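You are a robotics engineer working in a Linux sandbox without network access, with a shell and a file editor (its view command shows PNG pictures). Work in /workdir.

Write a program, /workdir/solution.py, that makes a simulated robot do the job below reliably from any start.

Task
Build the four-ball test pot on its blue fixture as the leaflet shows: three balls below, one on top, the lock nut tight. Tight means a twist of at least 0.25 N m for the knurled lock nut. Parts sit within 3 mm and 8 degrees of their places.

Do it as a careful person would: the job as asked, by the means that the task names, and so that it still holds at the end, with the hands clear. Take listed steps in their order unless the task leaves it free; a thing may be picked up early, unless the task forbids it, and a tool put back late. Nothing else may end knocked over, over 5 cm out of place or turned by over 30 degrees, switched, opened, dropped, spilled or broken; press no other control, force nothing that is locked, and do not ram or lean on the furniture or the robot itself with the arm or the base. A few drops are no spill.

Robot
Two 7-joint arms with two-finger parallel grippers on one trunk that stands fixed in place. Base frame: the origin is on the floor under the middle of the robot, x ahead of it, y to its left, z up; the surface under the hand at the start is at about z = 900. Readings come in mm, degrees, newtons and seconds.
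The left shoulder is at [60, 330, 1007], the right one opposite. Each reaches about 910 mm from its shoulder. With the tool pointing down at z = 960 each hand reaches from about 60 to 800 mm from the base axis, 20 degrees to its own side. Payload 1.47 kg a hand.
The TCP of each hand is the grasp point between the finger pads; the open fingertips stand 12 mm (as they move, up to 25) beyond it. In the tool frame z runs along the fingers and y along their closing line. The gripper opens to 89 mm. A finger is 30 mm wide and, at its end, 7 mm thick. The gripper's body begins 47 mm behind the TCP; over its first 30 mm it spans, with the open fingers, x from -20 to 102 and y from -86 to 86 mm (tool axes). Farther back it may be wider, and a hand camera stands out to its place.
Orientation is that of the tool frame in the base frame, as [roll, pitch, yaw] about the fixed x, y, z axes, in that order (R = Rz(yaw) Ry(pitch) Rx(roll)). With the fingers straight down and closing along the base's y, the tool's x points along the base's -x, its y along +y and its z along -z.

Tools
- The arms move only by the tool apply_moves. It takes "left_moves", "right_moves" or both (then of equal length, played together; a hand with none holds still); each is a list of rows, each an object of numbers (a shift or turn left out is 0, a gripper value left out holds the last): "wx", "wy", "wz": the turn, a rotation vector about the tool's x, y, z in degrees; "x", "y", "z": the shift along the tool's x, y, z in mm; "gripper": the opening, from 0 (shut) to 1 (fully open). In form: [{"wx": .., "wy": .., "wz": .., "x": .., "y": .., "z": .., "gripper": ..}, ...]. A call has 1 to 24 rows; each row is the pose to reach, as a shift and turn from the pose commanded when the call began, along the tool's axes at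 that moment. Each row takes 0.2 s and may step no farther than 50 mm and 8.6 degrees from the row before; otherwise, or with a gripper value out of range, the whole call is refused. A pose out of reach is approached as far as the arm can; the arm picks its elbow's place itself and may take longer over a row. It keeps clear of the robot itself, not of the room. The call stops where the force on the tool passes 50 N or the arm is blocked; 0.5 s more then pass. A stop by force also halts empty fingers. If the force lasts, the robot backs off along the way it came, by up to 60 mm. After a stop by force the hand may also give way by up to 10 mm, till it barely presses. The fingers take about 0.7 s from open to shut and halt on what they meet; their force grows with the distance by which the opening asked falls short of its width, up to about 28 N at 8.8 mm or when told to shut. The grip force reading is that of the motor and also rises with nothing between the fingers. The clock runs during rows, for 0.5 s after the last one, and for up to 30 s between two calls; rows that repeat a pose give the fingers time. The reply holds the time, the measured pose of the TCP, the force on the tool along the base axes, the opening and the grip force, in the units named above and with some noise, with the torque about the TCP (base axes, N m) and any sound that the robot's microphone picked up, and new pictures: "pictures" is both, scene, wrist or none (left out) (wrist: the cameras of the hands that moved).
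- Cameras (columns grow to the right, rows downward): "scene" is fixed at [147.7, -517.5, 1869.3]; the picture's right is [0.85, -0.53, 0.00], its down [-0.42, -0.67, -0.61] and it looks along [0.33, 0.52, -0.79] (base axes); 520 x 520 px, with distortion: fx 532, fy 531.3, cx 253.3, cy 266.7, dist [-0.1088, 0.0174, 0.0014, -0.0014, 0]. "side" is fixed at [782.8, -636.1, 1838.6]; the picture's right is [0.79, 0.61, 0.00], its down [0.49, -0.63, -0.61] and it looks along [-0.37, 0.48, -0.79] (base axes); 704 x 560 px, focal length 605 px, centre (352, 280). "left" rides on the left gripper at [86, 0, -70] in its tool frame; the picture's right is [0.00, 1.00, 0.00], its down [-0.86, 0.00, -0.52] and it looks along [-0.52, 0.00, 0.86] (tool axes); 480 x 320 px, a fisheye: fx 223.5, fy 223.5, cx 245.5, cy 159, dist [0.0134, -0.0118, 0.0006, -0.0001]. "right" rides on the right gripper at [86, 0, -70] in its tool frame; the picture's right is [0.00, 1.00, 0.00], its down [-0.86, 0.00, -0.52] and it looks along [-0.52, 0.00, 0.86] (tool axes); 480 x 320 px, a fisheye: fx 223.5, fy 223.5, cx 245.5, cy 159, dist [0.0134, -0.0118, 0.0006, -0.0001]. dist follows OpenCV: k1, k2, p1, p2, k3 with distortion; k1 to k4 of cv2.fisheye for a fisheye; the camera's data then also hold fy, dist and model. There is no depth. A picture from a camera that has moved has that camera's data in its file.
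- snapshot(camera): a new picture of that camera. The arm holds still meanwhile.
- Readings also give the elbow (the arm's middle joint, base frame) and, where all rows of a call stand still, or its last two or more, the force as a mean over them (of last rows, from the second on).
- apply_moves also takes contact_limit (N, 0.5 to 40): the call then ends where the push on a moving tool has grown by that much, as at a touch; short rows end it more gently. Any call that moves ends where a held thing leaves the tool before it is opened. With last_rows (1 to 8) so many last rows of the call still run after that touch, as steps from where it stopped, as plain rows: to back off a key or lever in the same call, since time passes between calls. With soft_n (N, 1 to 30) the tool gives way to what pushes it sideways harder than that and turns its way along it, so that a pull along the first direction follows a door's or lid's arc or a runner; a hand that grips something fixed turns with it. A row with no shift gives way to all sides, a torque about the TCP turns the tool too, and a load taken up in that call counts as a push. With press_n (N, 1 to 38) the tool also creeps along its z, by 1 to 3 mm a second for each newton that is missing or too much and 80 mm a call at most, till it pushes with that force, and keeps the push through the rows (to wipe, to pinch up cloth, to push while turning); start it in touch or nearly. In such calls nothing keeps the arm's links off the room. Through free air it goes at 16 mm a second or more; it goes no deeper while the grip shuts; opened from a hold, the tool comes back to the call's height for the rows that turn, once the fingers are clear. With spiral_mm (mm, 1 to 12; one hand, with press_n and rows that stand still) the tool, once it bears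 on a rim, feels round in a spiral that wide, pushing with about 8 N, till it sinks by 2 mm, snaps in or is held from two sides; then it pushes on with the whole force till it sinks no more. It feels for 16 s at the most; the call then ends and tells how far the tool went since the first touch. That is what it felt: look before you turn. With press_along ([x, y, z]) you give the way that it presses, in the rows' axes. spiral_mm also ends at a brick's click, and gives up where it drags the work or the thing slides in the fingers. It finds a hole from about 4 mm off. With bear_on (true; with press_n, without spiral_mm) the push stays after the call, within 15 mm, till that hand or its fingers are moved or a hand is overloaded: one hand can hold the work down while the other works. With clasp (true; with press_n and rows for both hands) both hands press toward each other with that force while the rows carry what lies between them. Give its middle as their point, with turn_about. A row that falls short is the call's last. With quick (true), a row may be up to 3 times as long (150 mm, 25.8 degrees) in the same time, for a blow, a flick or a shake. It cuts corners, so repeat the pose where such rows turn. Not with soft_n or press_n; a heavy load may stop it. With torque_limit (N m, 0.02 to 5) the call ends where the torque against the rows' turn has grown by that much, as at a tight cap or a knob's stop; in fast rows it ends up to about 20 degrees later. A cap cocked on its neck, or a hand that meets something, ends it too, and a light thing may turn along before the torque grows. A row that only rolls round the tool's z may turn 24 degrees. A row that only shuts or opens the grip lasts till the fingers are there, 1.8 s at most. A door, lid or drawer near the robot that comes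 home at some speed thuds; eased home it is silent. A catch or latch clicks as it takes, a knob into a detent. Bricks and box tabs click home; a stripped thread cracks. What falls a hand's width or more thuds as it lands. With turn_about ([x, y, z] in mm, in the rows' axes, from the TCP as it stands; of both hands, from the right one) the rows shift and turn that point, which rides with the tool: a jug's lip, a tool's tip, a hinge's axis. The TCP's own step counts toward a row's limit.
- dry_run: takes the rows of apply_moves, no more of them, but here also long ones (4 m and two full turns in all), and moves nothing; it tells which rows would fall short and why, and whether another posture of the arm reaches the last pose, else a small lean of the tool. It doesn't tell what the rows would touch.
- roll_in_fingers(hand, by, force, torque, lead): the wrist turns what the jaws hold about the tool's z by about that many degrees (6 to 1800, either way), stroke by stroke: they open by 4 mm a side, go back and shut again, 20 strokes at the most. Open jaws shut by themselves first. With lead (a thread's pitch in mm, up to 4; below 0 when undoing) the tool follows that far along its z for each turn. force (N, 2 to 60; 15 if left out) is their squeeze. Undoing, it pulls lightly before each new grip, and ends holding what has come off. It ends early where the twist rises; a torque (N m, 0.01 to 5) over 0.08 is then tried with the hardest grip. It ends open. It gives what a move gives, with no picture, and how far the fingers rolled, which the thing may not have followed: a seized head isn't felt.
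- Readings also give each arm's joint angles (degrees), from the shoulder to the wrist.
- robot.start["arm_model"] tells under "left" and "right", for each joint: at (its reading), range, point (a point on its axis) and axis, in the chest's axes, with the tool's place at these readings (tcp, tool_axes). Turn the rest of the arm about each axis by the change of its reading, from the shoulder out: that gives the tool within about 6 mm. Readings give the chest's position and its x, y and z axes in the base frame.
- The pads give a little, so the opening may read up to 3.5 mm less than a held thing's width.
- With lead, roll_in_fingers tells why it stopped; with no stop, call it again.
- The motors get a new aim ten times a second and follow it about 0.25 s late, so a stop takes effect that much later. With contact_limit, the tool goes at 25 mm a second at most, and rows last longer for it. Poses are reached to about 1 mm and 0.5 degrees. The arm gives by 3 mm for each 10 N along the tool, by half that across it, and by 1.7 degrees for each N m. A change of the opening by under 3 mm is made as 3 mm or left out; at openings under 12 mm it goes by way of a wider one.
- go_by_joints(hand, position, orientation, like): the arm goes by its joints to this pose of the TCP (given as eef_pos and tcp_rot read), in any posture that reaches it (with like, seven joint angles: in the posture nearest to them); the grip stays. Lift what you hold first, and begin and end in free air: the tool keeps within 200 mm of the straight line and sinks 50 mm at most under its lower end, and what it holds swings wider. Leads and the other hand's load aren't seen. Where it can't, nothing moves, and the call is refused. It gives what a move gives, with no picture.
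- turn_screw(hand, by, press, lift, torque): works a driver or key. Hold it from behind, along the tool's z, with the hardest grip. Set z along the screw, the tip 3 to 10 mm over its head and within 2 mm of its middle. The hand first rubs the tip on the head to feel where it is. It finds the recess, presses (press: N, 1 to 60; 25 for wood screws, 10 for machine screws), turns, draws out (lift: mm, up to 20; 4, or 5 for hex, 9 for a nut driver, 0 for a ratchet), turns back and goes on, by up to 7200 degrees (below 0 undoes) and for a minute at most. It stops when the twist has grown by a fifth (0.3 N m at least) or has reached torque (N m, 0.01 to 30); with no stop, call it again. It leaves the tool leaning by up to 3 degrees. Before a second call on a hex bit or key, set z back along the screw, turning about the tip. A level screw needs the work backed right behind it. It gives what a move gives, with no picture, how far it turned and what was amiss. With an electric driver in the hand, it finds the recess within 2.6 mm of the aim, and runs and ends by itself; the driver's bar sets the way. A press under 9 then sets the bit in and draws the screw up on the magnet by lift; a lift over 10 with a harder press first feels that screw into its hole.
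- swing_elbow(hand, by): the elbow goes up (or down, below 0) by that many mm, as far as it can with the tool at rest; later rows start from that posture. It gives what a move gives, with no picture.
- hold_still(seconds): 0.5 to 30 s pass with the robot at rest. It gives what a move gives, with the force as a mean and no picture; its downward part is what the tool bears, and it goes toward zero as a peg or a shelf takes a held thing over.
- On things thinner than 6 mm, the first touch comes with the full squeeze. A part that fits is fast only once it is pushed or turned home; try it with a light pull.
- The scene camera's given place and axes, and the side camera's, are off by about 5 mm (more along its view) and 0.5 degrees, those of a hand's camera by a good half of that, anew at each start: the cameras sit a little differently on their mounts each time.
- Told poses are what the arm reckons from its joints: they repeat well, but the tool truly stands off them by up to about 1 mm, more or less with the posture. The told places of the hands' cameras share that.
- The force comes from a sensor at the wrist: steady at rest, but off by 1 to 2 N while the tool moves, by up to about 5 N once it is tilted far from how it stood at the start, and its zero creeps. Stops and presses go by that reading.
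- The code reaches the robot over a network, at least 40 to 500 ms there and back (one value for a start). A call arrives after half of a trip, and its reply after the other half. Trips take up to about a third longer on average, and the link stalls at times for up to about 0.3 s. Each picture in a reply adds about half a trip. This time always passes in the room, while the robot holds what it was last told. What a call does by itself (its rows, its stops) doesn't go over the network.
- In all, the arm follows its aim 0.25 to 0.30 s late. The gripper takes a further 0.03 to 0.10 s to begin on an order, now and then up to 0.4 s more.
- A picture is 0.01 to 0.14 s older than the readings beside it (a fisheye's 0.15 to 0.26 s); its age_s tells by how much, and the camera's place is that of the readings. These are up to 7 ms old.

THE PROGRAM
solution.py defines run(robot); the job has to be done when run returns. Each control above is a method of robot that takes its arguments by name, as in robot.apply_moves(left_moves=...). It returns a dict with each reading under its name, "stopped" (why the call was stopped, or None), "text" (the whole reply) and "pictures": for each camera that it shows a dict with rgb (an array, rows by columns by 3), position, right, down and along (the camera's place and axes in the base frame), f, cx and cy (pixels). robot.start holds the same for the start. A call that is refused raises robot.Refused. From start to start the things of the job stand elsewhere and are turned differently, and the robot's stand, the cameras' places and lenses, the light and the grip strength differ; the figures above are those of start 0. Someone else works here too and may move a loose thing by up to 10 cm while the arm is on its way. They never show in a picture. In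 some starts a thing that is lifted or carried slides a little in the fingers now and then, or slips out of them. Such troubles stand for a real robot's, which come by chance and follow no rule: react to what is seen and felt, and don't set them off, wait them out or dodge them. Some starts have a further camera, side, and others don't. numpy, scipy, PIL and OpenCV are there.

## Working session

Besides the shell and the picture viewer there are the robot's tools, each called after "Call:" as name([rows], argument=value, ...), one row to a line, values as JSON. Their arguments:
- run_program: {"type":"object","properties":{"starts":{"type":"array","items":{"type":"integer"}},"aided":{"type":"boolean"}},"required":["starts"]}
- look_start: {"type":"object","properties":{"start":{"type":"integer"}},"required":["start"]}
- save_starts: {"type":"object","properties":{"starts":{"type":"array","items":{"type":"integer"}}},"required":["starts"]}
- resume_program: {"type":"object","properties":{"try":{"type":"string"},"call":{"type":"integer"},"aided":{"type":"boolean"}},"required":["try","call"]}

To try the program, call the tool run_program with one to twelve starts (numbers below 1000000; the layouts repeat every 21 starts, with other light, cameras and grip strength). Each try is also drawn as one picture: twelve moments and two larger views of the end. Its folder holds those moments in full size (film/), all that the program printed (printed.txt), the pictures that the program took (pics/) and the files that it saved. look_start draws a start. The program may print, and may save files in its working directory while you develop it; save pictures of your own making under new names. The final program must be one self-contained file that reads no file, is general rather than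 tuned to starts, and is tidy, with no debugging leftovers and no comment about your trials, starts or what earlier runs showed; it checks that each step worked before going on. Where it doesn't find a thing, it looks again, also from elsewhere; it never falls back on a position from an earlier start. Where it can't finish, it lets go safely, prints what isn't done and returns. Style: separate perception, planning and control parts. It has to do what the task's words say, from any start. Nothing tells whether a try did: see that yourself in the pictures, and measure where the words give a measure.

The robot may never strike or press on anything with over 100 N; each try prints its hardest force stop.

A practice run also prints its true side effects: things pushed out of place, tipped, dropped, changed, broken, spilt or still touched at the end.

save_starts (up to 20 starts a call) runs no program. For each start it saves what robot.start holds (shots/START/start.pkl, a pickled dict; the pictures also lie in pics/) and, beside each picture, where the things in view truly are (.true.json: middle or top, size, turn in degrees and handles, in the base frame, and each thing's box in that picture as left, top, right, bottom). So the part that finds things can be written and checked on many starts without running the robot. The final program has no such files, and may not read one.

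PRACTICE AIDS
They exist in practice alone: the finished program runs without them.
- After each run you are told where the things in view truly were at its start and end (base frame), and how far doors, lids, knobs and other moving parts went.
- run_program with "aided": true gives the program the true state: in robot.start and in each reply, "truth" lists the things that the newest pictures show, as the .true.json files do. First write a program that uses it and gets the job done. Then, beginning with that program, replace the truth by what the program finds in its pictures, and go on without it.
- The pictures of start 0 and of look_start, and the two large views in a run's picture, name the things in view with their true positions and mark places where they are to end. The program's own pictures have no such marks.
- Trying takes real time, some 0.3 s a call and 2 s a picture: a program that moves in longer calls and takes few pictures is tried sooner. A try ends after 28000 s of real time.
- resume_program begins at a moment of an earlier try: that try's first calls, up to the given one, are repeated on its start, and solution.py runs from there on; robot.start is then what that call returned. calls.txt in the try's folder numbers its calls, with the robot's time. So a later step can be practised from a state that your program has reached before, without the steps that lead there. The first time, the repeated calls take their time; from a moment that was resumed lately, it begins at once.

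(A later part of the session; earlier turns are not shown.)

```bash
cd /workdir && wc -l src/*.py dev/*.py && cat src/a_catalogue.py src/b_camera.py
```

```text
   195 src/a_catalogue.py
   143 src/b_camera.py
   176 src/c_search.py
   252 src/d_fit.py
   265 src/e_scene.py
   207 src/f_plan.py
   241 src/g_grasp.py
   123 src/h_control.py
   312 src/i_job.py
    29 dev/cam0.py
    28 dev/ds.py
    61 dev/fit0.py
    25 dev/kin0.py
    22 dev/leaf0.py
    29 dev/lib.py
    18 dev/meas0.py
    13 dev/mont.py
    32 dev/rec.py
    36 dev/spy.py
    22 dev/state.py
     6 dev/t_b.py
    14 dev/t_b0.py
     7 dev/t_ball.py
    20 dev/t_ball2.py
    14 dev/t_ball3.py
    28 dev/t_cal.py
    19 dev/t_chain.py
    20 dev/t_cup.py
    27 dev/t_fall.py
    30 dev/t_handle.py
    20 dev/t_hov.py
    21 dev/t_ih.py
    14 dev/t_loc.py
    13 dev/t_mem.py
    18 dev/t_parts.py
    37 dev/t_plan.py
    17 dev/t_post.py
    17 dev/t_pot.py
    16 dev/t_search.py
     6 dev/t_stack.py
    12 dev/t_tmp.py
    34 dev/x_drop.py
    22 dev/x_hover.py
    22 dev/x_job.py
    15 dev/x_r.py
    30 dev/x_survey.py
    75 dev/xlib.py
  2803 total
"""Builds the four-ball test pot on its blue fixture.

The file has five parts: the catalogue (shapes of the kit and of the hand), perception
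(pictures to places), planning (places to hand poses), control (hand poses to robot calls)
and the job (the leaflet's steps, each one checked).  Units: mm, degrees, newtons.
"""
from copy import copy
from dataclasses import dataclass, field, replace
from functools import lru_cache
from itertools import compress, product

import cv2
import numpy as np
from scipy import ndimage
from scipy.optimize import least_squares
from scipy.spatial.transform import Rotation

# ======================================================================================
# Catalogue
# ======================================================================================

HANDS = ("left", "right")
TABLE_Z = 900.0
WORK_AREA = ((200.0, -620.0), (1000.0, 620.0))


@dataclass(frozen=True)
class Kind:
    """A part of the kit.  Its frame has the origin in the middle of its foot and z up."""
    name: str
    outline: tuple          # (radius, height) round its section, foot first, then outside, then bore
    faces: tuple = ()       # (colour, inner radius, outer radius, height) of faces seen from above
    rims: tuple = ()        # (radius, height) of the edges that mark it from above
    grip_height: float = 2  # of the fingertips above its foot

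    @property
    def radius(self):
        return max(r for r, _ in self.outline)

    @property
    def colour(self):
        return self.faces[0][0].replace("plain", "steel")

    @property
    def height(self):
        return max(z for _, z in self.outline)


BALL_R = 6.35
DISC = Kind("thrust disc", ((25, 0), (25, 8.5), (6.7, 8.5), (6.7, 0)),
            (("bronze", 9, 23, 9),), ((25, 8), (6.8, 8)))
POT = Kind("ball pot", ((27, 0), (27, 21.6), (22.5, 22), (22.5, 31.6), (18.6, 31.6), (18.6, 26), (0, 26)),
           (("plain", 0, 25, 28),), ((27, 21), (22.5, 31), (18.6, 31), (18.6, 26)), 6)
CUP = Kind("ball cup", ((18, 0), (18, 11.5), (14, 11.5), (14, 3), (0, 3)),
           (("black", 0, 16, 8),), ((18, 8),), 5)
RING = Kind("clamp ring", ((22, 0), (22, 10.7), (9.5, 10.7), (14, 4), (18.7, 4), (18.7, 0)),
            (("brass", 11.5, 20, 11),), ((22, 10), (9.5, 10.5)), 3)
NUT = Kind("lock nut", ((29, 0), (29, 25.5), (14.5, 26), (14.5, 35.5), (10.6, 35.5), (10.6, 20), (23, 20), (23, 0)),
           (("plain", 17, 27, 26), ("shade", 0, 8, 32)), ((29, 25), (14.5, 35), (10.6, 35)), 6)
COLLAR = Kind("splash collar", ((27, 0), (27, 11.6), (15, 11.6), (15, 0)),
              (("green", 17, 25, 12),), ((27, 11), (15, 11)), 3)
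CHUCK = Kind("ball chuck", ((10.2, 0), (10.2, 33.6), (6.6, 34), (6.6, 45.7), (0, 45.7)),
             (("black", 0, 7, 8), ("black", 0, 7, 20)), ((10, 33), (6.5, 45.5)), 21)
BALL = Kind("test ball", ((BALL_R, 0), (BALL_R, 2 * BALL_R), (0, 2 * BALL_R)), grip_height=2.5)
TURNED_PARTS = (COLLAR, DISC, RING, CUP, CHUCK, NUT, POT)

HANDLE_R, HANDLE_Z, HANDLE_END = 4.0, 11.0, 92.0
HANDLE = (20, HANDLE_END, -HANDLE_R, HANDLE_R, HANDLE_Z - HANDLE_R, HANDLE_Z + HANDLE_R)

# The fixture's frame has its origin on the table under the pin and x toward the two posts.
PLATE = (-47.3, 99.4, -44.4, 44.4)
PLATE_H = 11.6
LABEL = (22.8, 73.6, -38.15, -25.55)
SCREWS, SCREW_R, SCREW_H = tuple(product((-38.55, 90.1), (-35.2, 35.2))), 4.45, 1.4
PIN_R, PIN_H = 6.05, 14.5
POSTS, POSTS_H = (73.0, 89.0, -15.0, 15.0), 46.0
BOARD, BOARD_PLATE_H = (-75.0, 75.0, -22.0, 22.0), 9.0
BOARD_SEATS, BOARD_H = (-61.0, 61.0, -7.0, 7.0), 16.0


@dataclass(frozen=True)
class Step:
    """A step of the leaflet: a part and its seat in the fixture's frame."""
    kind: Kind
    seat: tuple             # where its foot ends
    entry: float            # the height of the rim that its foot has to pass
    drop: float = 0.0       # how far above its seat the fingers have to let go

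    @property
    def approach(self):
        """From how far above the place of letting go the hand feels its way down."""
        return self.entry + 9 - self.seat[2] - self.drop


TRIO_R, TRIO_Z, TRIO_ANGLES = 7.4, 50.2, (90.0, -150.0, -30.0)
LOWER_BALL, TOP_BALL = Step(BALL, (0, 0, TRIO_Z), 63, 11.5), Step(BALL, (0, 0, 61.4), 68, 4)
STEPS = (Step(DISC, (0, 0, 11.8), 26.5), Step(POT, (0, 0, 20.8), 37), Step(CUP, (0, 0, 46.8), 53, 0.5),
         LOWER_BALL, LOWER_BALL, LOWER_BALL, Step(RING, (0, 0, 54.7), 63), TOP_BALL, Step(NUT, (0, 0, 44), 74, 6),
         Step(COLLAR, (0, 0, 70), 80), Step(CHUCK, (0, 0, 69), 83))
PITCH, TIGHT = 1.5, 0.45    # the lock nut's thread, and the twist in N m that it gets

# The leaflet's frame has its origin in the middle of its lower edge and y away from the reader.
LEAFLET_WIDTH, LEAFLET_LENGTH, LEAFLET_FOOT, LEAFLET_LEAN = 420.0, 304.0, 193.0, 30.0
LEAFLET_MARKS = (("green", -150, 52, 12), ("green", 38, 70, 8), ("green", 135, 43, 13), ("warm", -50, 140, 10),
                 ("blue", 58, 26, 10), ("blue", 175, 57, 8), ("blue", 115, 25, 7), ("blue", -165, 230, 12),
                 ("paper", -100, 50, 12), ("paper", -5, 45, 8), ("paper", 80, 68, 10), ("paper", -185, 60, 10))

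CAMERA_AT = np.array([86.0, 0.0, -70.0])    # in the tool frame
CAMERA_LEAN = 31.1
FULL_GAP = 89.0
FINGER_HALF_WIDTH = 15.0


def fingertip(gap):
    """How far the fingertips stand beyond the TCP: they swing on links 55 mm long."""
    return float(np.sqrt(55.0 ** 2 - ((gap - 18.0) / 2) ** 2) - 30.0)


def hand_boxes(gap):
    """The hand as boxes (x0, x1, y0, y1, z0, z1) in the tool frame; the fingers come first."""
    tip, inner = fingertip(gap), gap / 2
    finger = ((-15, 15, inner, inner + 7.5, tip - 16, tip), (-16, 16, inner, inner + 12, tip - 50, tip - 16),
              (-10, 10, inner, inner + 22, tip - 62, tip - 38), (-10, 10, max(inner - 20, 0), inner + 42, -75, tip - 56))
    boxes = [box for x0, x1, y0, y1, z0, z1 in finger for box in ((x0, x1, y0, y1, z0, z1), (x0, x1, -y1, -y0, z0, z1))]
    return boxes + [(-24, 24, -52, 52, -70, -47), (-38, 38, -55, 55, -160, -70), (-64, -30, -25, 25, -115, -65),
                    (68, 104, -18, 18, -95, -55), (38, 70, -8, 8, -130, -80), (-48, 48, -48, 48, -290, -160)]


def wrap(angle):
    return (angle + 180.0) % 360.0 - 180.0


def heading(vector):
    return float(np.degrees(np.arctan2(vector[1], vector[0])))


def toward(angle):
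    """Level unit vector(s) for an angle about z."""
    angle = np.radians(angle)
    return np.stack([np.cos(angle), np.sin(angle), 0 * angle], -1)


def turn_z(angle):
    cos, sin = np.cos(np.radians(angle)), np.sin(np.radians(angle))
    return np.array([[cos, -sin, 0], [sin, cos, 0], [0, 0, 1]])


def turn_y(angle):
    cos, sin = np.cos(np.radians(angle)), np.sin(np.radians(angle))
    return np.array([[cos, 0, sin], [0, 1, 0], [-sin, 0, cos]])


def corners(box):
    return np.array(list(product(box[0:2], box[2:4], box[4:6])), float)


@dataclass(eq=False)
class Frame:
    """A place and an orientation in the base frame."""
    at: np.ndarray
    axes: np.ndarray = field(default_factory=lambda: np.eye(3))

    @classmethod
    def level(cls, x, y, z=TABLE_Z, yaw=0.0):
        return cls(np.array([x, y, z], float), turn_z(yaw))

    @property
    def yaw(self):
        return heading(self.axes[:, 0])

    @property
    def tilt(self):
        return float(np.degrees(np.arccos(np.clip(self.axes[2, 2], -1, 1))))

    def place(self, points):
        return np.asarray(points, float) @ self.axes.T + self.at

    def local(self, points):
        return (np.asarray(points, float) - self.at) @ self.axes

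    def carry(self, inner):
        return Frame(self.place(inner.at), self.axes @ inner.axes)

    def inverse(self):
        return Frame(-self.at @ self.axes, self.axes.T)

    def shifted(self, shift):
        return Frame(self.at + np.asarray(shift, float), self.axes)

    def raised(self, height):
        return self.shifted((0, 0, height))

    def distance(self, other):
        return float(np.linalg.norm(self.at[:2] - other.at[:2]))


# ======================================================================================
# Perception: pictures
# ======================================================================================

class View:
    """One picture of a hand camera, with its geometry and its colours measured against the table's."""

    def __init__(self, picture, hand, tool, gap, mount):
        self.hand, self.tool, self.gap, self.mount = hand, tool, gap, mount
        self.rgb = picture["rgb"].astype(np.float32)
        axes = np.array([picture["right"], picture["down"], picture["along"]]).T
        self.told = Frame(np.array(picture["position"], float), Rotation.from_matrix(axes).as_matrix())
        self.focal = np.array([picture["f"], picture.get("fy", picture["f"])])
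        self.centre = np.array([picture["cx"], picture["cy"]])
        self.dist = np.array(picture["dist"], float)
        rows, cols = np.indices(self.rgb.shape[:2])
        self.clear = np.linalg.norm((np.dstack([cols, rows]) - self.centre) / self.focal, axis=-1) < 1.02
        self.clear[:3], self.clear[-3:], self.clear[:, :3], self.clear[:, -3:] = False, False, False, False
        self.hide_hand()
        self._measure_colours()

    @property
    def camera(self):
        """The camera's frame: the told one, put right by the mount error (shift, turn) found so far."""
        turn = Rotation.from_rotvec(self.mount[3:], degrees=True).as_matrix()
        return self.told.carry(Frame(self.mount[:3], turn))

    def remounted(self, mount):
        """This view as it would be with another mount error; None leaves it as it is."""
        if mount is None:
            return self
        view = copy(self)
        view.mount = mount
        return view

    def _stretch(self, angle):
        square, k = angle * angle, self.dist
        return 1 + square * (k[0] + square * (k[1] + square * (k[2] + square * k[3])))

    def project(self, points):
        local = self.camera.local(points)
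        off_axis = np.hypot(local[..., 0], local[..., 1]) + 1e-9
        angle = np.minimum(np.arctan2(off_axis, local[..., 2]), 1.5)
        return self.centre + self.focal * local[..., :2] * (angle * self._stretch(angle) / off_axis)[..., None]

    def rays(self, pixels):
        flat = (np.asarray(pixels, float) - self.centre) / self.focal
        angle = bent = np.linalg.norm(flat, axis=-1) + 1e-9
        for _ in range(4):
            angle = bent / self._stretch(angle)
        local = np.concatenate([flat * (np.sin(angle) / bent)[..., None], np.cos(angle)[..., None]], -1)
        return local @ self.camera.axes.T

    def on_level(self, pixels, z):
        """Where the rays through these pixels meet the level z."""
        rays, eye = self.rays(pixels), self.camera.at
        return eye + rays * ((z - eye[2]) / np.minimum(rays[..., 2], -1e-3))[..., None]

    def scale(self, points):
        """Pixels per mm at these points."""
        return self.focal[0] / np.linalg.norm(points - self.camera.at, axis=-1)

    @staticmethod
    def sample(image, pixels):
        """Bilinear samples of an image at pixels of any array shape; zero outside."""
        shape = pixels.shape[:-1]
        flat = pixels.reshape(-1, 2).astype(np.float32)
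        padded = np.concatenate([flat, np.zeros((1024 - len(flat) % 1024, 2), np.float32)]).reshape(-1, 1024, 2)
        return warp(image, padded).reshape(-1, *image.shape[2:])[:len(flat)].reshape(shape + image.shape[2:])

    def sees(self, points):
        return self.sample(self.clear, self.project(points)) > 0.99

    def hide(self, points, margin=2):
        """Masks out what the convex body with these corners covers."""
        share = np.linspace(0, 1, 12)[:, None, None, None]
        skin = (points[None, :, None] * share + points[None, None] * (1 - share)).reshape(-1, 3)
        rays = self.camera.local(skin)
        skin = skin[rays[:, 2] > 0.2 * np.linalg.norm(rays, axis=1)]
        if len(skin) > 2:
            cover = np.zeros(self.clear.shape, np.uint8)
            cv2.fillConvexPoly(cover, cv2.convexHull(np.round(self.project(skin)).astype(np.int32)), 1)
            self.clear &= cv2.dilate(cover, np.ones((2 * margin + 1,) * 2, np.uint8)) == 0

    def hide_hand(self):
        for box in hand_boxes(self.gap)[:8]:
            self.hide(self.tool.place(corners(box)), 2 if self.mount.any() else 8)
        self.clear[-22:] = False

    def _measure_colours(self):
        logs = np.log(blur(self.rgb, 0.7) + 8)
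        light = logs.mean(-1)
        table = self.clear & (light > np.percentile(light[self.clear], 40))
        logs -= np.median(logs[table], axis=0)
        red, green, blue = np.moveaxis(logs, -1, 0)
        self.light = logs.mean(-1)
        self.warmth, self.greenness = red - blue, green - (red + blue) / 2
        grey = np.log(self.rgb.mean(-1) + 8)
        self.mottle = blur(np.abs(blur(grey, 0.8) - blur(grey, 2.2)), 0.8)
        self.exposure = float(np.median(self.rgb[table]))
        self.edge_field = edge_field(self.rgb, 0.025 * self.exposure, 1)

    def colour(self, name):
        """How much each pixel, from 0 to 1, has this colour."""
        light, warmth, greenness = self.light, self.warmth, self.greenness
        neutral = lambda: ramp(np.abs(warmth), 0.3, 0.15) * ramp(np.abs(greenness), 0.15, 0.07)
        return {
            "green": lambda: ramp(greenness - 0.35 * np.maximum(warmth, 0), 0.1, 0.3),
            "warm": lambda: ramp(warmth, 0.25, 0.6),
            "bronze": lambda: ramp(warmth, 0.25, 0.6) * (0.5 + 0.5 * ramp(greenness - 0.22 * warmth, 0.04, -0.04)),
            "brass": lambda: ramp(warmth, 0.25, 0.6) * (0.5 + 0.5 * ramp(greenness - 0.22 * warmth, -0.04, 0.04)),
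            "blue": lambda: ramp(warmth, -0.2, -0.36) * ramp(greenness, 0.2, 0.1),
            "slate": lambda: ramp(light, -0.3, -0.6) * ramp(warmth, -0.08, -0.16) * ramp(warmth, -0.42, -0.3),
            "black": lambda: ramp(light, -0.8, -1.25) * ramp(np.abs(warmth), 0.35, 0.22),
            "shade": lambda: ramp(light, -0.6, -1.1),
            "steel": lambda: neutral() * ramp(blur(self.mottle, 3), 0.01, 0.035),
            "plain": lambda: neutral() * ramp(light, -1.3, -0.95),
            "paper": lambda: neutral() * ramp(light, -0.8, -0.5),
        }[name]()


def blur(image, sigma):
    return cv2.GaussianBlur(image, (0, 0), sigma)


def warp(image, pixels):
    return cv2.remap(image.astype(np.float32, copy=False), pixels, None, cv2.INTER_LINEAR)


def edge_field(image, floor, thinning):
    """Edges as doubled-angle vectors (x is the column), of length near 1 on any crest steeper than floor."""
    image = blur(image, 0.7)
    along_x, along_y = (cv2.Sobel(image, -1, *order, scale=1 / 8) for order in ((1, 0), (0, 1)))
    xx, yy, xy = (cv2.transform(a * b, np.full((1, 3), 1 / 3))
                  for a, b in ((along_x, along_x), (along_y, along_y), (along_x, along_y)))
    crest = cv2.dilate(xx + yy, np.ones((2 * thinning + 1,) * 2, np.uint8)) + floor ** 2
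    return np.dstack([xx - yy, 2 * xy]) / crest[..., None]


def ramp(values, zero, one):
    return np.clip((values - zero) / (one - zero), 0, 1)
```

```bash
cd /workdir && cat src/c_search.py src/d_fit.py
```

```text
# ======================================================================================
# Perception: searching the table
# ======================================================================================

class Chart:
    """A level grid on which several views vote; only what stands at the asked height adds up."""

    def __init__(self, views, low, high, step):
        self.views, self.low, self.step = views, np.array(low, float), step
        self.shape = tuple(int(np.ceil((b - a) / step / 4)) * 4 for a, b in zip(low, high))
        self._level, self._kept, self._maps = None, [], {}

    @classmethod
    def around(cls, views, at, reach, step=0.8):
        return cls(views, np.array(at[:2]) - reach, np.array(at[:2]) + reach, step)

    def xy(self, index):
        return self.low + np.asarray(index, float) * self.step

    def points(self, z):
        return np.dstack([self.xy(np.moveaxis(np.indices(self.shape), 0, -1)), np.full(self.shape, z)])

    def _layers(self, z):
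        """For each view: the window of cells that it sees, its pixel and scale there, and how much its vote counts."""
        if self._level != z:
            self._level, self._kept = z, []
            rough = np.moveaxis(np.indices((self.shape[0] // 4 + 2, self.shape[1] // 4 + 2)), 0, -1) * 4 - 2.5
            points = np.dstack([self.xy(rough), np.full(rough.shape[:2], z)])
            for view in self.views:
                pixels, scale = view.project(points), view.scale(points)
                weight = (max(view.camera.at[2] - z, 0) * scale ** 2 / view.focal[0]) ** 2
                rows, cols = np.nonzero(((view.sample(view.clear, pixels) > 0) & (weight > 0.02))[1:-1, 1:-1])
                if len(rows):
                    block = np.s_[rows.min():rows.max() + 3, cols.min():cols.max() + 3]
                    pixels, scale, weight = (cv2.resize(a[block].astype(np.float32), None, fx=4, fy=4)[4:-4, 4:-4]
                                             for a in (pixels, scale, weight))
                    window = np.s_[4 * rows.min():4 * rows.max() + 4, 4 * cols.min():4 * cols.max() + 4]
                    self._kept.append((view, window, pixels, scale, weight * (warp(view.clear, pixels) > 0.99)))
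        return self._kept

    def vote(self, name, z, measure, doubt=0.02, channels=1):
        """The weighted mean over the views of measure(view, pixels, scale); doubt is the weight of a vote for nothing."""
        if (name, z) not in self._maps:
            total, weights = np.zeros(self.shape + (channels,), np.float32), np.full(self.shape, doubt, np.float32)
            for view, window, pixels, scale, weight in self._layers(z):
                total[window] += np.atleast_3d(measure(view, pixels, scale)) * weight[..., None]
                weights[window] += weight
            self._maps[name, z] = np.squeeze(total / weights[..., None])
        return self._maps[name, z]

    def colour(self, name, z):
        return self.vote(name, round(z), lambda view, pixels, _: warp(view.colour(name), pixels))

    def _edge_field(self, view, pixels, _):
        return edge_field(warp(view.rgb, pixels), 0.025 * view.exposure * self.step, int(round(1.5 / self.step)))

    def _offsets(self, reach):
        half = int(np.ceil(reach / self.step)) + 1
        return (np.indices((2 * half + 1,) * 2) - half) * self.step

    def rim(self, radius, z):
        """How much of a level circle of this size shows round each cell."""
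        edges = self.vote("edges", round(z), self._edge_field, channels=2)
        x, y = self._offsets(radius + 2)
        band = np.exp(-0.5 * ((np.hypot(x, y) - radius) / 0.7) ** 2)
        angle = 2 * np.arctan2(x, y)
        return sum(cv2.filter2D(edges[..., i], -1, band * wave / band.sum(), borderType=cv2.BORDER_CONSTANT)
                   for i, wave in enumerate((np.cos(angle), np.sin(angle))))

    def patch(self, votes, inside, reach):
        """The mean of the votes over a shape, given as inside(x, y), round each cell."""
        kernel = inside(*self._offsets(reach)).astype(np.float32)
        return cv2.filter2D(votes, -1, kernel / kernel.sum(), borderType=cv2.BORDER_CONSTANT)

    def band(self, votes, inner, outer):
        return self.patch(votes, lambda x, y: (np.hypot(x, y) >= inner) & (np.hypot(x, y) <= outer), outer)

    def peaks(self, score, count, apart):
        """The best few places, as (score, x, y)."""
        score, found = score.copy(), []
        for _ in range(count):
            index = np.unravel_index(np.argmax(score), score.shape)
            found.append((float(score[index]), *self.xy(index)))
            cv2.circle(score, (int(index[1]), int(index[0])), int(apart / self.step), -1.0, -1)
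        return found


def in_box(box, yaw, grow=0.0):
    """inside(x, y) for a rectangle (x0, x1, y0, y1) turned by yaw."""
    cos, sin, _ = toward(yaw)

    def inside(x, y):
        u, v = cos * x + sin * y, cos * y - sin * x
        return (u >= box[0] - grow) & (u <= box[1] + grow) & (v >= box[2] - grow) & (v <= box[3] + grow)
    return inside


def best_turned(chart, score_at, yaws):
    """The best (score, frame) of score_at(yaw), a map over the chart."""
    score, x, y, yaw = max((*chart.peaks(score_at(yaw), 1, 1)[0], yaw) for yaw in yaws)
    return score, Frame.level(x, y, TABLE_Z, yaw)


def search_slab(chart, box, colour, z, mark=None):
    """A flat slab of one colour; mark is a light patch on it that tells its ends apart."""
    votes, paper, reach = chart.colour(colour, z), chart.colour("paper", z), np.abs(box).max() + 30

    def score_at(yaw):
        slab, margin = in_box(box, yaw), in_box(box, yaw, 10)
        score = chart.patch(votes, slab, reach) - chart.patch(votes, lambda x, y: margin(x, y) & ~slab(x, y), reach)
        return score * (0.6 + 0.4 * chart.patch(paper, in_box(mark, yaw), reach)) if mark else score

    _, rough = best_turned(chart, score_at, np.arange(-180, 180 if mark else 0, 12))
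    return best_turned(chart, score_at, rough.yaw + np.arange(-8, 9, 2))


def search_fixture(views):
    return search_slab(Chart(views, *WORK_AREA, 3.0), PLATE, "blue", TABLE_Z + PLATE_H, LABEL)


def search_board(views):
    return search_slab(Chart(views, *WORK_AREA, 3.0), BOARD, "slate", TABLE_Z + 10)


def leaflet_point(across, up):
    lean = np.radians(LEAFLET_LEAN)
    return np.array([across, up * np.sin(lean), up * np.cos(lean)])


def leaflet_corners():
    ends = (-LEAFLET_WIDTH / 2, LEAFLET_WIDTH / 2)
    return np.array([point for u in ends
                     for point in (leaflet_point(u, 0), leaflet_point(u, LEAFLET_LENGTH), (u, LEAFLET_FOOT, 0))])


def search_leaflet(views):
    """The stand with the leaflet, by the coloured drawings on its lower rows."""
    chart, marks = Chart(views, (400, -700), (1200, 700), 3.0), []
    for colour, across, up, radius in LEAFLET_MARKS:
        point = leaflet_point(across, up)
        votes = chart.band(chart.colour(colour, TABLE_Z + point[2]), 0, radius)
        marks.append((votes * (0.3 if colour == "paper" else 1), point))

    def score_at(yaw):
        moved = (ndimage.shift(votes, -np.round(turn_z(yaw) @ point / chart.step)[:2], order=0) for votes, point in marks)
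        return sum(np.sqrt(np.maximum(votes, 0)) for votes in moved) / len(marks)

    _, rough = best_turned(chart, score_at, np.arange(-150, -29, 5))
    return best_turned(chart, score_at, rough.yaw + np.arange(-4, 5))


def part_votes(chart, kind, base):
    """How well an upright part with its foot at the height base fits each cell."""
    rims = np.mean([np.maximum(chart.rim(r, base + z), 0) for r, z in kind.rims], axis=0)
    colours = np.mean([chart.band(chart.colour(colour, base + z), inner, outer)
                       for colour, inner, outer, z in kind.faces], axis=0)
    return rims * colours


def ball_votes(chart, base):
    """How well a ball lying at the height base fits each cell.

    A mirror ball is a mottled, colourless spot on smooth ground, lighter than the shade round it.
    """
    ways = toward(np.arange(0, 360, 30))[:, :2].astype(np.float32)

    def evidence(view, pixels, scale):
        around = lambda image, far, some: [warp(image, pixels + (far * BALL_R * scale)[..., None] * way) for way in some]
        looks = np.dstack([view.light, view.mottle, np.hypot(view.warmth, 2 * view.greenness)])
        light, mottle, colour = cv2.split(sum(around(looks, 0.6, ways[::2]) + around(looks, 0.3, ways[1::4])) / 9)
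        lighter = sum(np.tanh((light - shade) / 0.08) for shade in around(view.light, 1.25, ways)) / len(ways)
        rougher = mottle / (mottle + np.median(around(view.mottle, 2.3, ways[:10:2]), axis=0) + 0.006)
        return ramp(lighter, -0.4, 0.8) * ramp(rougher, 0.5, 0.8) * ramp(light, -0.75, -0.45) * ramp(colour, 0.26, 0.12)

    return blur(chart.vote("ball", base + 1.2 * BALL_R, evidence, 0.3), 1.0 / chart.step)

# ======================================================================================
# Perception: fitting shapes to edges
# ======================================================================================

@dataclass
class Edges:
    """Points on a shape's visible edges with their directions; sign is +1 where the left is lighter."""
    points: np.ndarray
    tangents: np.ndarray
    signs: np.ndarray

    @classmethod
    def circle(cls, centre, radius, count, sign=0):
        angles = np.arange(count) * 360 / count
        return cls(np.array(centre, float) + radius * toward(angles), toward(angles + 90), np.full(count, sign))

    @classmethod
    def line(cls, start, end, count, sign=0):
        start, span = np.array(start, float), np.subtract(end, start)
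        points = start + np.linspace(0.1, 0.9, count)[:, None] * span
        return cls(points, np.tile(span / np.linalg.norm(span), (count, 1)), np.full(count, sign))

    @classmethod
    def join(cls, parts):
        return cls(*(np.concatenate([getattr(part, name) for part in parts]) for name in ("points", "tangents", "signs")))

    def only(self, keep):
        return Edges(self.points[keep], self.tangents[keep], self.signs[keep])


def in_solid(kind, points):
    """Which points, in the part's frame, lie inside its material."""
    radius, height = np.hypot(points[..., 0], points[..., 1]), points[..., 2]
    if kind is BALL:
        return np.hypot(radius, height - BALL_R) < BALL_R
    outline = list(kind.outline) + ([(0, 0)] if kind.outline[-1][0] == 0 else [])
    inside = np.zeros(radius.shape, bool)
    for (r0, z0), (r1, z1) in zip(outline, outline[1:] + outline[:1]):
        if z0 != z1:
            inside ^= ((z0 > height) != (z1 > height)) & (radius < r0 + (height - z0) * (r1 - r0) / (z1 - z0))
    return inside


def sight_lines(points, eye):
    rays = eye - points
    steps = np.geomspace(1.0, 90.0, 36)[:, None]
    return points[:, None] + steps * (rays / np.linalg.norm(rays, axis=1, keepdims=True))[:, None]


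def ball_edges(eye):
    centre = np.array([0, 0, BALL_R])
    sight = (eye - centre) / np.linalg.norm(eye - centre)
    first = np.cross(sight, (0.6, 0.8, 0))
    first /= np.linalg.norm(first)
    basis, flat = np.array([first, np.cross(sight, first), sight]), Edges.circle((0, 0, 0), BALL_R, 40)
    return Edges(centre + flat.points @ basis, flat.tangents @ basis, flat.signs)


def part_edges(kind, eye):
    """The edges of a part that show to an eye at this place in the part's frame."""
    if kind is BALL:
        return ball_edges(eye)
    parts = [Edges.circle((0, 0, z), r, int(24 + 2 * r)) for r, z in kind.outline if r > 0]
    for (r0, z0), (r1, z1) in zip(kind.outline, kind.outline[1:]):
        if r0 == r1 and z1 > z0 and np.hypot(*eye[:2]) > r0 + 0.15 * abs(eye[2]):
            for side in (-1, 1):
                foot = r0 * toward(heading(eye) + side * np.degrees(np.arccos(r0 / np.hypot(*eye[:2]))))
                parts.append(Edges.line(foot + (0, 0, z0), foot + (0, 0, z1), int((z1 - z0) / 2)))
    edges = Edges.join(parts)
    return edges.only(~in_solid(kind, sight_lines(edges.points, eye)).any(1))


def fixture_edges(eye):
    def round_box(box):
        ring = [(box[0], box[2]), (box[1], box[2]), (box[1], box[3]), (box[0], box[3])]
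        return zip(ring, ring[1:] + ring[:1])

    facing = (eye[1] < PLATE[2], eye[0] > PLATE[1], eye[1] > PLATE[3], eye[0] < PLATE[0])
    parts = [Edges.line((*a, z), (*b, z), 24, -1) for (a, b), z in zip(round_box(PLATE), np.where(facing, 0, PLATE_H))]
    parts += [Edges.line((*a, PLATE_H), (*b, PLATE_H), count, 1) for (a, b), count in zip(round_box(LABEL), (20, 8) * 2)]
    parts += [Edges.circle((*screw, PLATE_H + SCREW_H), SCREW_R, 12, 1) for screw in SCREWS]
    return Edges.join(parts + [Edges.circle((0, 0, PLATE_H + PIN_H), PIN_R, 20, 1)])


def visible_edges(view, shape, frame, hiders=()):
    """The shape's edges that are in the picture and not behind a hider, a (kind, frame)."""
    eye = view.camera.at
    edges = fixture_edges(frame.local(eye)) if shape is PLATE else part_edges(shape, frame.local(eye))
    edges = edges.only(view.sees(frame.place(edges.points)))
    for kind, place in hiders:
        edges = edges.only(~in_solid(kind, place.local(sight_lines(frame.place(edges.points), eye))).any(1))
    return edges


def in_picture(view, edges, frame):
    """Pixels of the edge points, and unit normals there that point to their left."""
    pixels = view.project(frame.place(edges.points))
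    along = view.project(frame.place(edges.points + 0.2 * edges.tangents)) - pixels
    along /= np.linalg.norm(along, axis=-1, keepdims=True) + 1e-9
    return pixels, np.stack([along[..., 1], -along[..., 0]], -1)


def edge_support(view, edges, frame, shifts=np.zeros((1, 3))):
    """For each shift of the frame and each point: the evidence, up to 1, of an edge in the right direction."""
    _, normals = in_picture(view, edges, frame)
    doubled = np.stack([normals[:, 0] ** 2 - normals[:, 1] ** 2, 2 * normals[:, 0] * normals[:, 1]], -1)
    found = view.sample(view.edge_field, view.project(frame.place(edges.points) + shifts[:, None]))
    return np.maximum((found * doubled).sum(-1), 0)


def support(views, shape, frame, shifts=np.zeros((1, 3)), hiders=(), doubt=0):
    """The share, from 0 to 1, of the shape's edges that the views bear out; near views count more.

    doubt is a number of points that count as not borne out: it favours a frame that explains more edges.
    """
    total, count = np.zeros(len(shifts)), 4.0
    for view in views:
        edges, weight = visible_edges(view, shape, frame, hiders), view.scale(frame.at) ** 2
        if len(edges.points):
            total += weight * edge_support(view, edges, frame, shifts).sum(-1)
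        count += weight * (len(edges.points) + doubt)
    return total / count


@lru_cache(maxsize=None)
def material(kind):
    """Points spread through a part's material, in its frame."""
    across, up = np.linspace(-kind.radius, kind.radius, 14), np.linspace(0, kind.height, 10)[1::2]
    points = np.array(list(product(across, across, up)))
    return points[in_solid(kind, points)]


@lru_cache(maxsize=None)
def skin(kind, handle=True):
    """Points on a part's surface that mark its extent, in its frame."""
    points = [Edges.circle((0, 0, z), r, 20).points for r, z in kind.outline]
    if kind is POT and handle:
        points += [corners((x, x, *HANDLE[2:]))[:4] for x in np.linspace(*HANDLE[:2], 9)]
    return np.vstack(points)


def colour_support(views, kind, frame):
    """How far the part's colour shows where the views would see it, from 0 to 1."""
    points, total, count = frame.place(material(kind)), 0.0, 1.0
    for view in views:
        seen = view.sees(points)
        total += view.sample(view.colour(kind.colour), view.project(points))[seen].sum()
        count += seen.sum()
    return total / count


def level_shifts(reach, step):
    steps = np.arange(-round(reach / step), round(reach / step) + 1) * step
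    return np.array([(x, y, 0) for x in steps for y in steps if np.hypot(x, y) <= reach + 1e-6])


def match_edges(view, edges, frame, window):
    """Pairs each edge point with the steepest step across it, within window pixels."""
    pixels, normals = in_picture(view, edges, frame)
    offsets = np.arange(-window - 1, window + 1.01, 0.25)
    across = pixels[:, None] + offsets[:, None] * normals[:, None]
    sideways = 0.7 * normals[:, None, ::-1] * (1, -1)
    profile = sum(view.sample(view.rgb, across + side * sideways) for side in (-1, 0, 1)) / 3
    slope = (profile[:, 6:] - profile[:, :-6]) / 1.5
    signs = edges.signs[:, None]
    slope = np.where(signs == 0, np.sqrt((slope ** 2).mean(-1)), signs * slope.mean(-1))
    best, each = np.clip(slope.argmax(1), 1, slope.shape[1] - 2), np.arange(len(pixels))
    before, peak, after = (slope[each, best + k] for k in (-1, 0, 1))
    offset = offsets[best + 3] + 0.25 * np.clip(0.5 * (before - after) / (before - 2 * peak + after - 1e-9), -1, 1)
    good = (peak > 0.025 * view.exposure) & (peak >= before) & (peak >= after)
    return edges.points[good], (pixels + offset[:, None] * normals)[good], normals[good]


def align(views, shape, frame_of, start, slack, windows, hiders=(), mount_of=lambda values: None):
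    """Adjusts values, each free by about its slack, till the shape at frame_of(values) lies on the edges."""
    start = values = np.array(start, float)
    for window in windows:
        frame, matches = frame_of(values), []
        for view in views:
            view = view.remounted(mount_of(values))
            edges = visible_edges(view, shape, frame, hiders)
            if len(edges.points):
                matches.append((view, *match_edges(view, edges, frame, window)))

        def misses(trial):
            place, mount = frame_of(trial), mount_of(trial)
            off = np.concatenate([((view.remounted(mount).project(place.place(points)) - pixels) * normals).sum(1)
                                  for view, points, pixels, normals in matches] + [[]])
            soft = max(0.5, window / 5)
            return np.concatenate([soft * np.sign(off) * np.sqrt(np.log1p((off / soft) ** 2)), 0.5 * (trial - start) / slack])

        values = least_squares(misses, values, max_nfev=12).x
    return values


def views_of(views, at, count):
    """The views that show this place best."""
    around = np.asarray(at) + 12 * toward(np.arange(0, 360, 45))
    merit = [view.sees(around).mean() ** 2 * view.scale(np.asarray(at)) for view in views]
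    return [views[i] for i in np.argsort(merit)[::-1][:count] if merit[i] > 0.1]


def with_handle(views, frame, reach=180.0):
    """The pot's frame turned, by reach at most, to where its handle shows as a ribbon of lengthwise edges."""
    turns, total = np.arange(-reach, reach, 0.5), 0.0
    along = toward(turns)[:, None, None]
    for view in views:
        across = np.cross(along, frame.local(view.camera.at) - 60 * along - (0, 0, HANDLE_Z))
        across /= np.linalg.norm(across, axis=-1, keepdims=True)
        points = (np.linspace(36, HANDLE_END - 3, 14)[:, None, None] * along
                  + np.linspace(-HANDLE_R, HANDLE_R, 9)[:, None] * across + (0, 0, HANDLE_Z))
        edges = Edges(points.reshape(-1, 3), np.broadcast_to(along, points.shape).reshape(-1, 3), None)
        found = edge_support(view, edges, frame)[0] * view.sees(frame.place(edges.points))
        total = total + found.reshape(len(turns), -1).sum(1) * view.scale(frame.at) ** 2
    return Frame(frame.at, frame.axes @ turn_z(turns[np.argmax(ndimage.gaussian_filter1d(total + 0 * turns, 1.0))]))


def fit_upright(views, kind, guess, reach, hiders=()):
    """The frame of an upright part within reach of the guess, and how well the views bear it out."""
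    shifts = level_shifts(reach, 0.8)
    frame = guess.shifted(shifts[np.argmax(support(views, kind, guess, shifts, hiders))])
    frame_of = lambda values: frame.shifted((*values, 0))
    frame = frame_of(align(views, kind, frame_of, (0, 0), 2.0, (2.0, 1.5), hiders))
    return frame, float(support(views, kind, frame, hiders=hiders)[0])


def attitudes(step=12.0):
    """Orientations that point a part's axis in all directions, about step degrees apart."""
    return [turn_z(azimuth) @ turn_y(tilt)
            for tilt in np.linspace(0, 180, 2 * round(90 / step) + 1)
            for azimuth in np.linspace(0, 360, max(round(360 * np.sin(np.radians(tilt)) / step), 1), endpoint=False)]


def fit_freely(views, kind, guess, hiders=()):
    """The frame near the guess, in any attitude, at which the part lies on the edges."""
    middle = np.array([0, 0, kind.height / 2])

    def frame_of(values):
        axes = guess.axes @ Rotation.from_rotvec((*values[3:], 0), degrees=True).as_matrix()
        return Frame(guess.place(middle) + values[:3] - axes @ middle, axes)

    return frame_of(align(views, kind, frame_of, np.zeros(5), np.array([2, 2, 1, 5, 5]), (3.0, 2.0, 1.5), hiders))


def calibrate(views, fixture):
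    """One hand's mount error, and the fixture's frame as that arm reckons, from its views of the fixture."""
    frame_of = lambda v: Frame.level(*v[6:])
    start, slack = (*np.zeros(6), *fixture.at, fixture.yaw), np.array([3, 3, 3, 0.3, 0.3, 0.3, 10, 10, 0.3, 5]) / 8
    values = align(views, PLATE, frame_of, start, slack, (10, 7, 5, 3, 2, 1.5), mount_of=lambda v: v[:6])
    return values[:6], frame_of(values)
```

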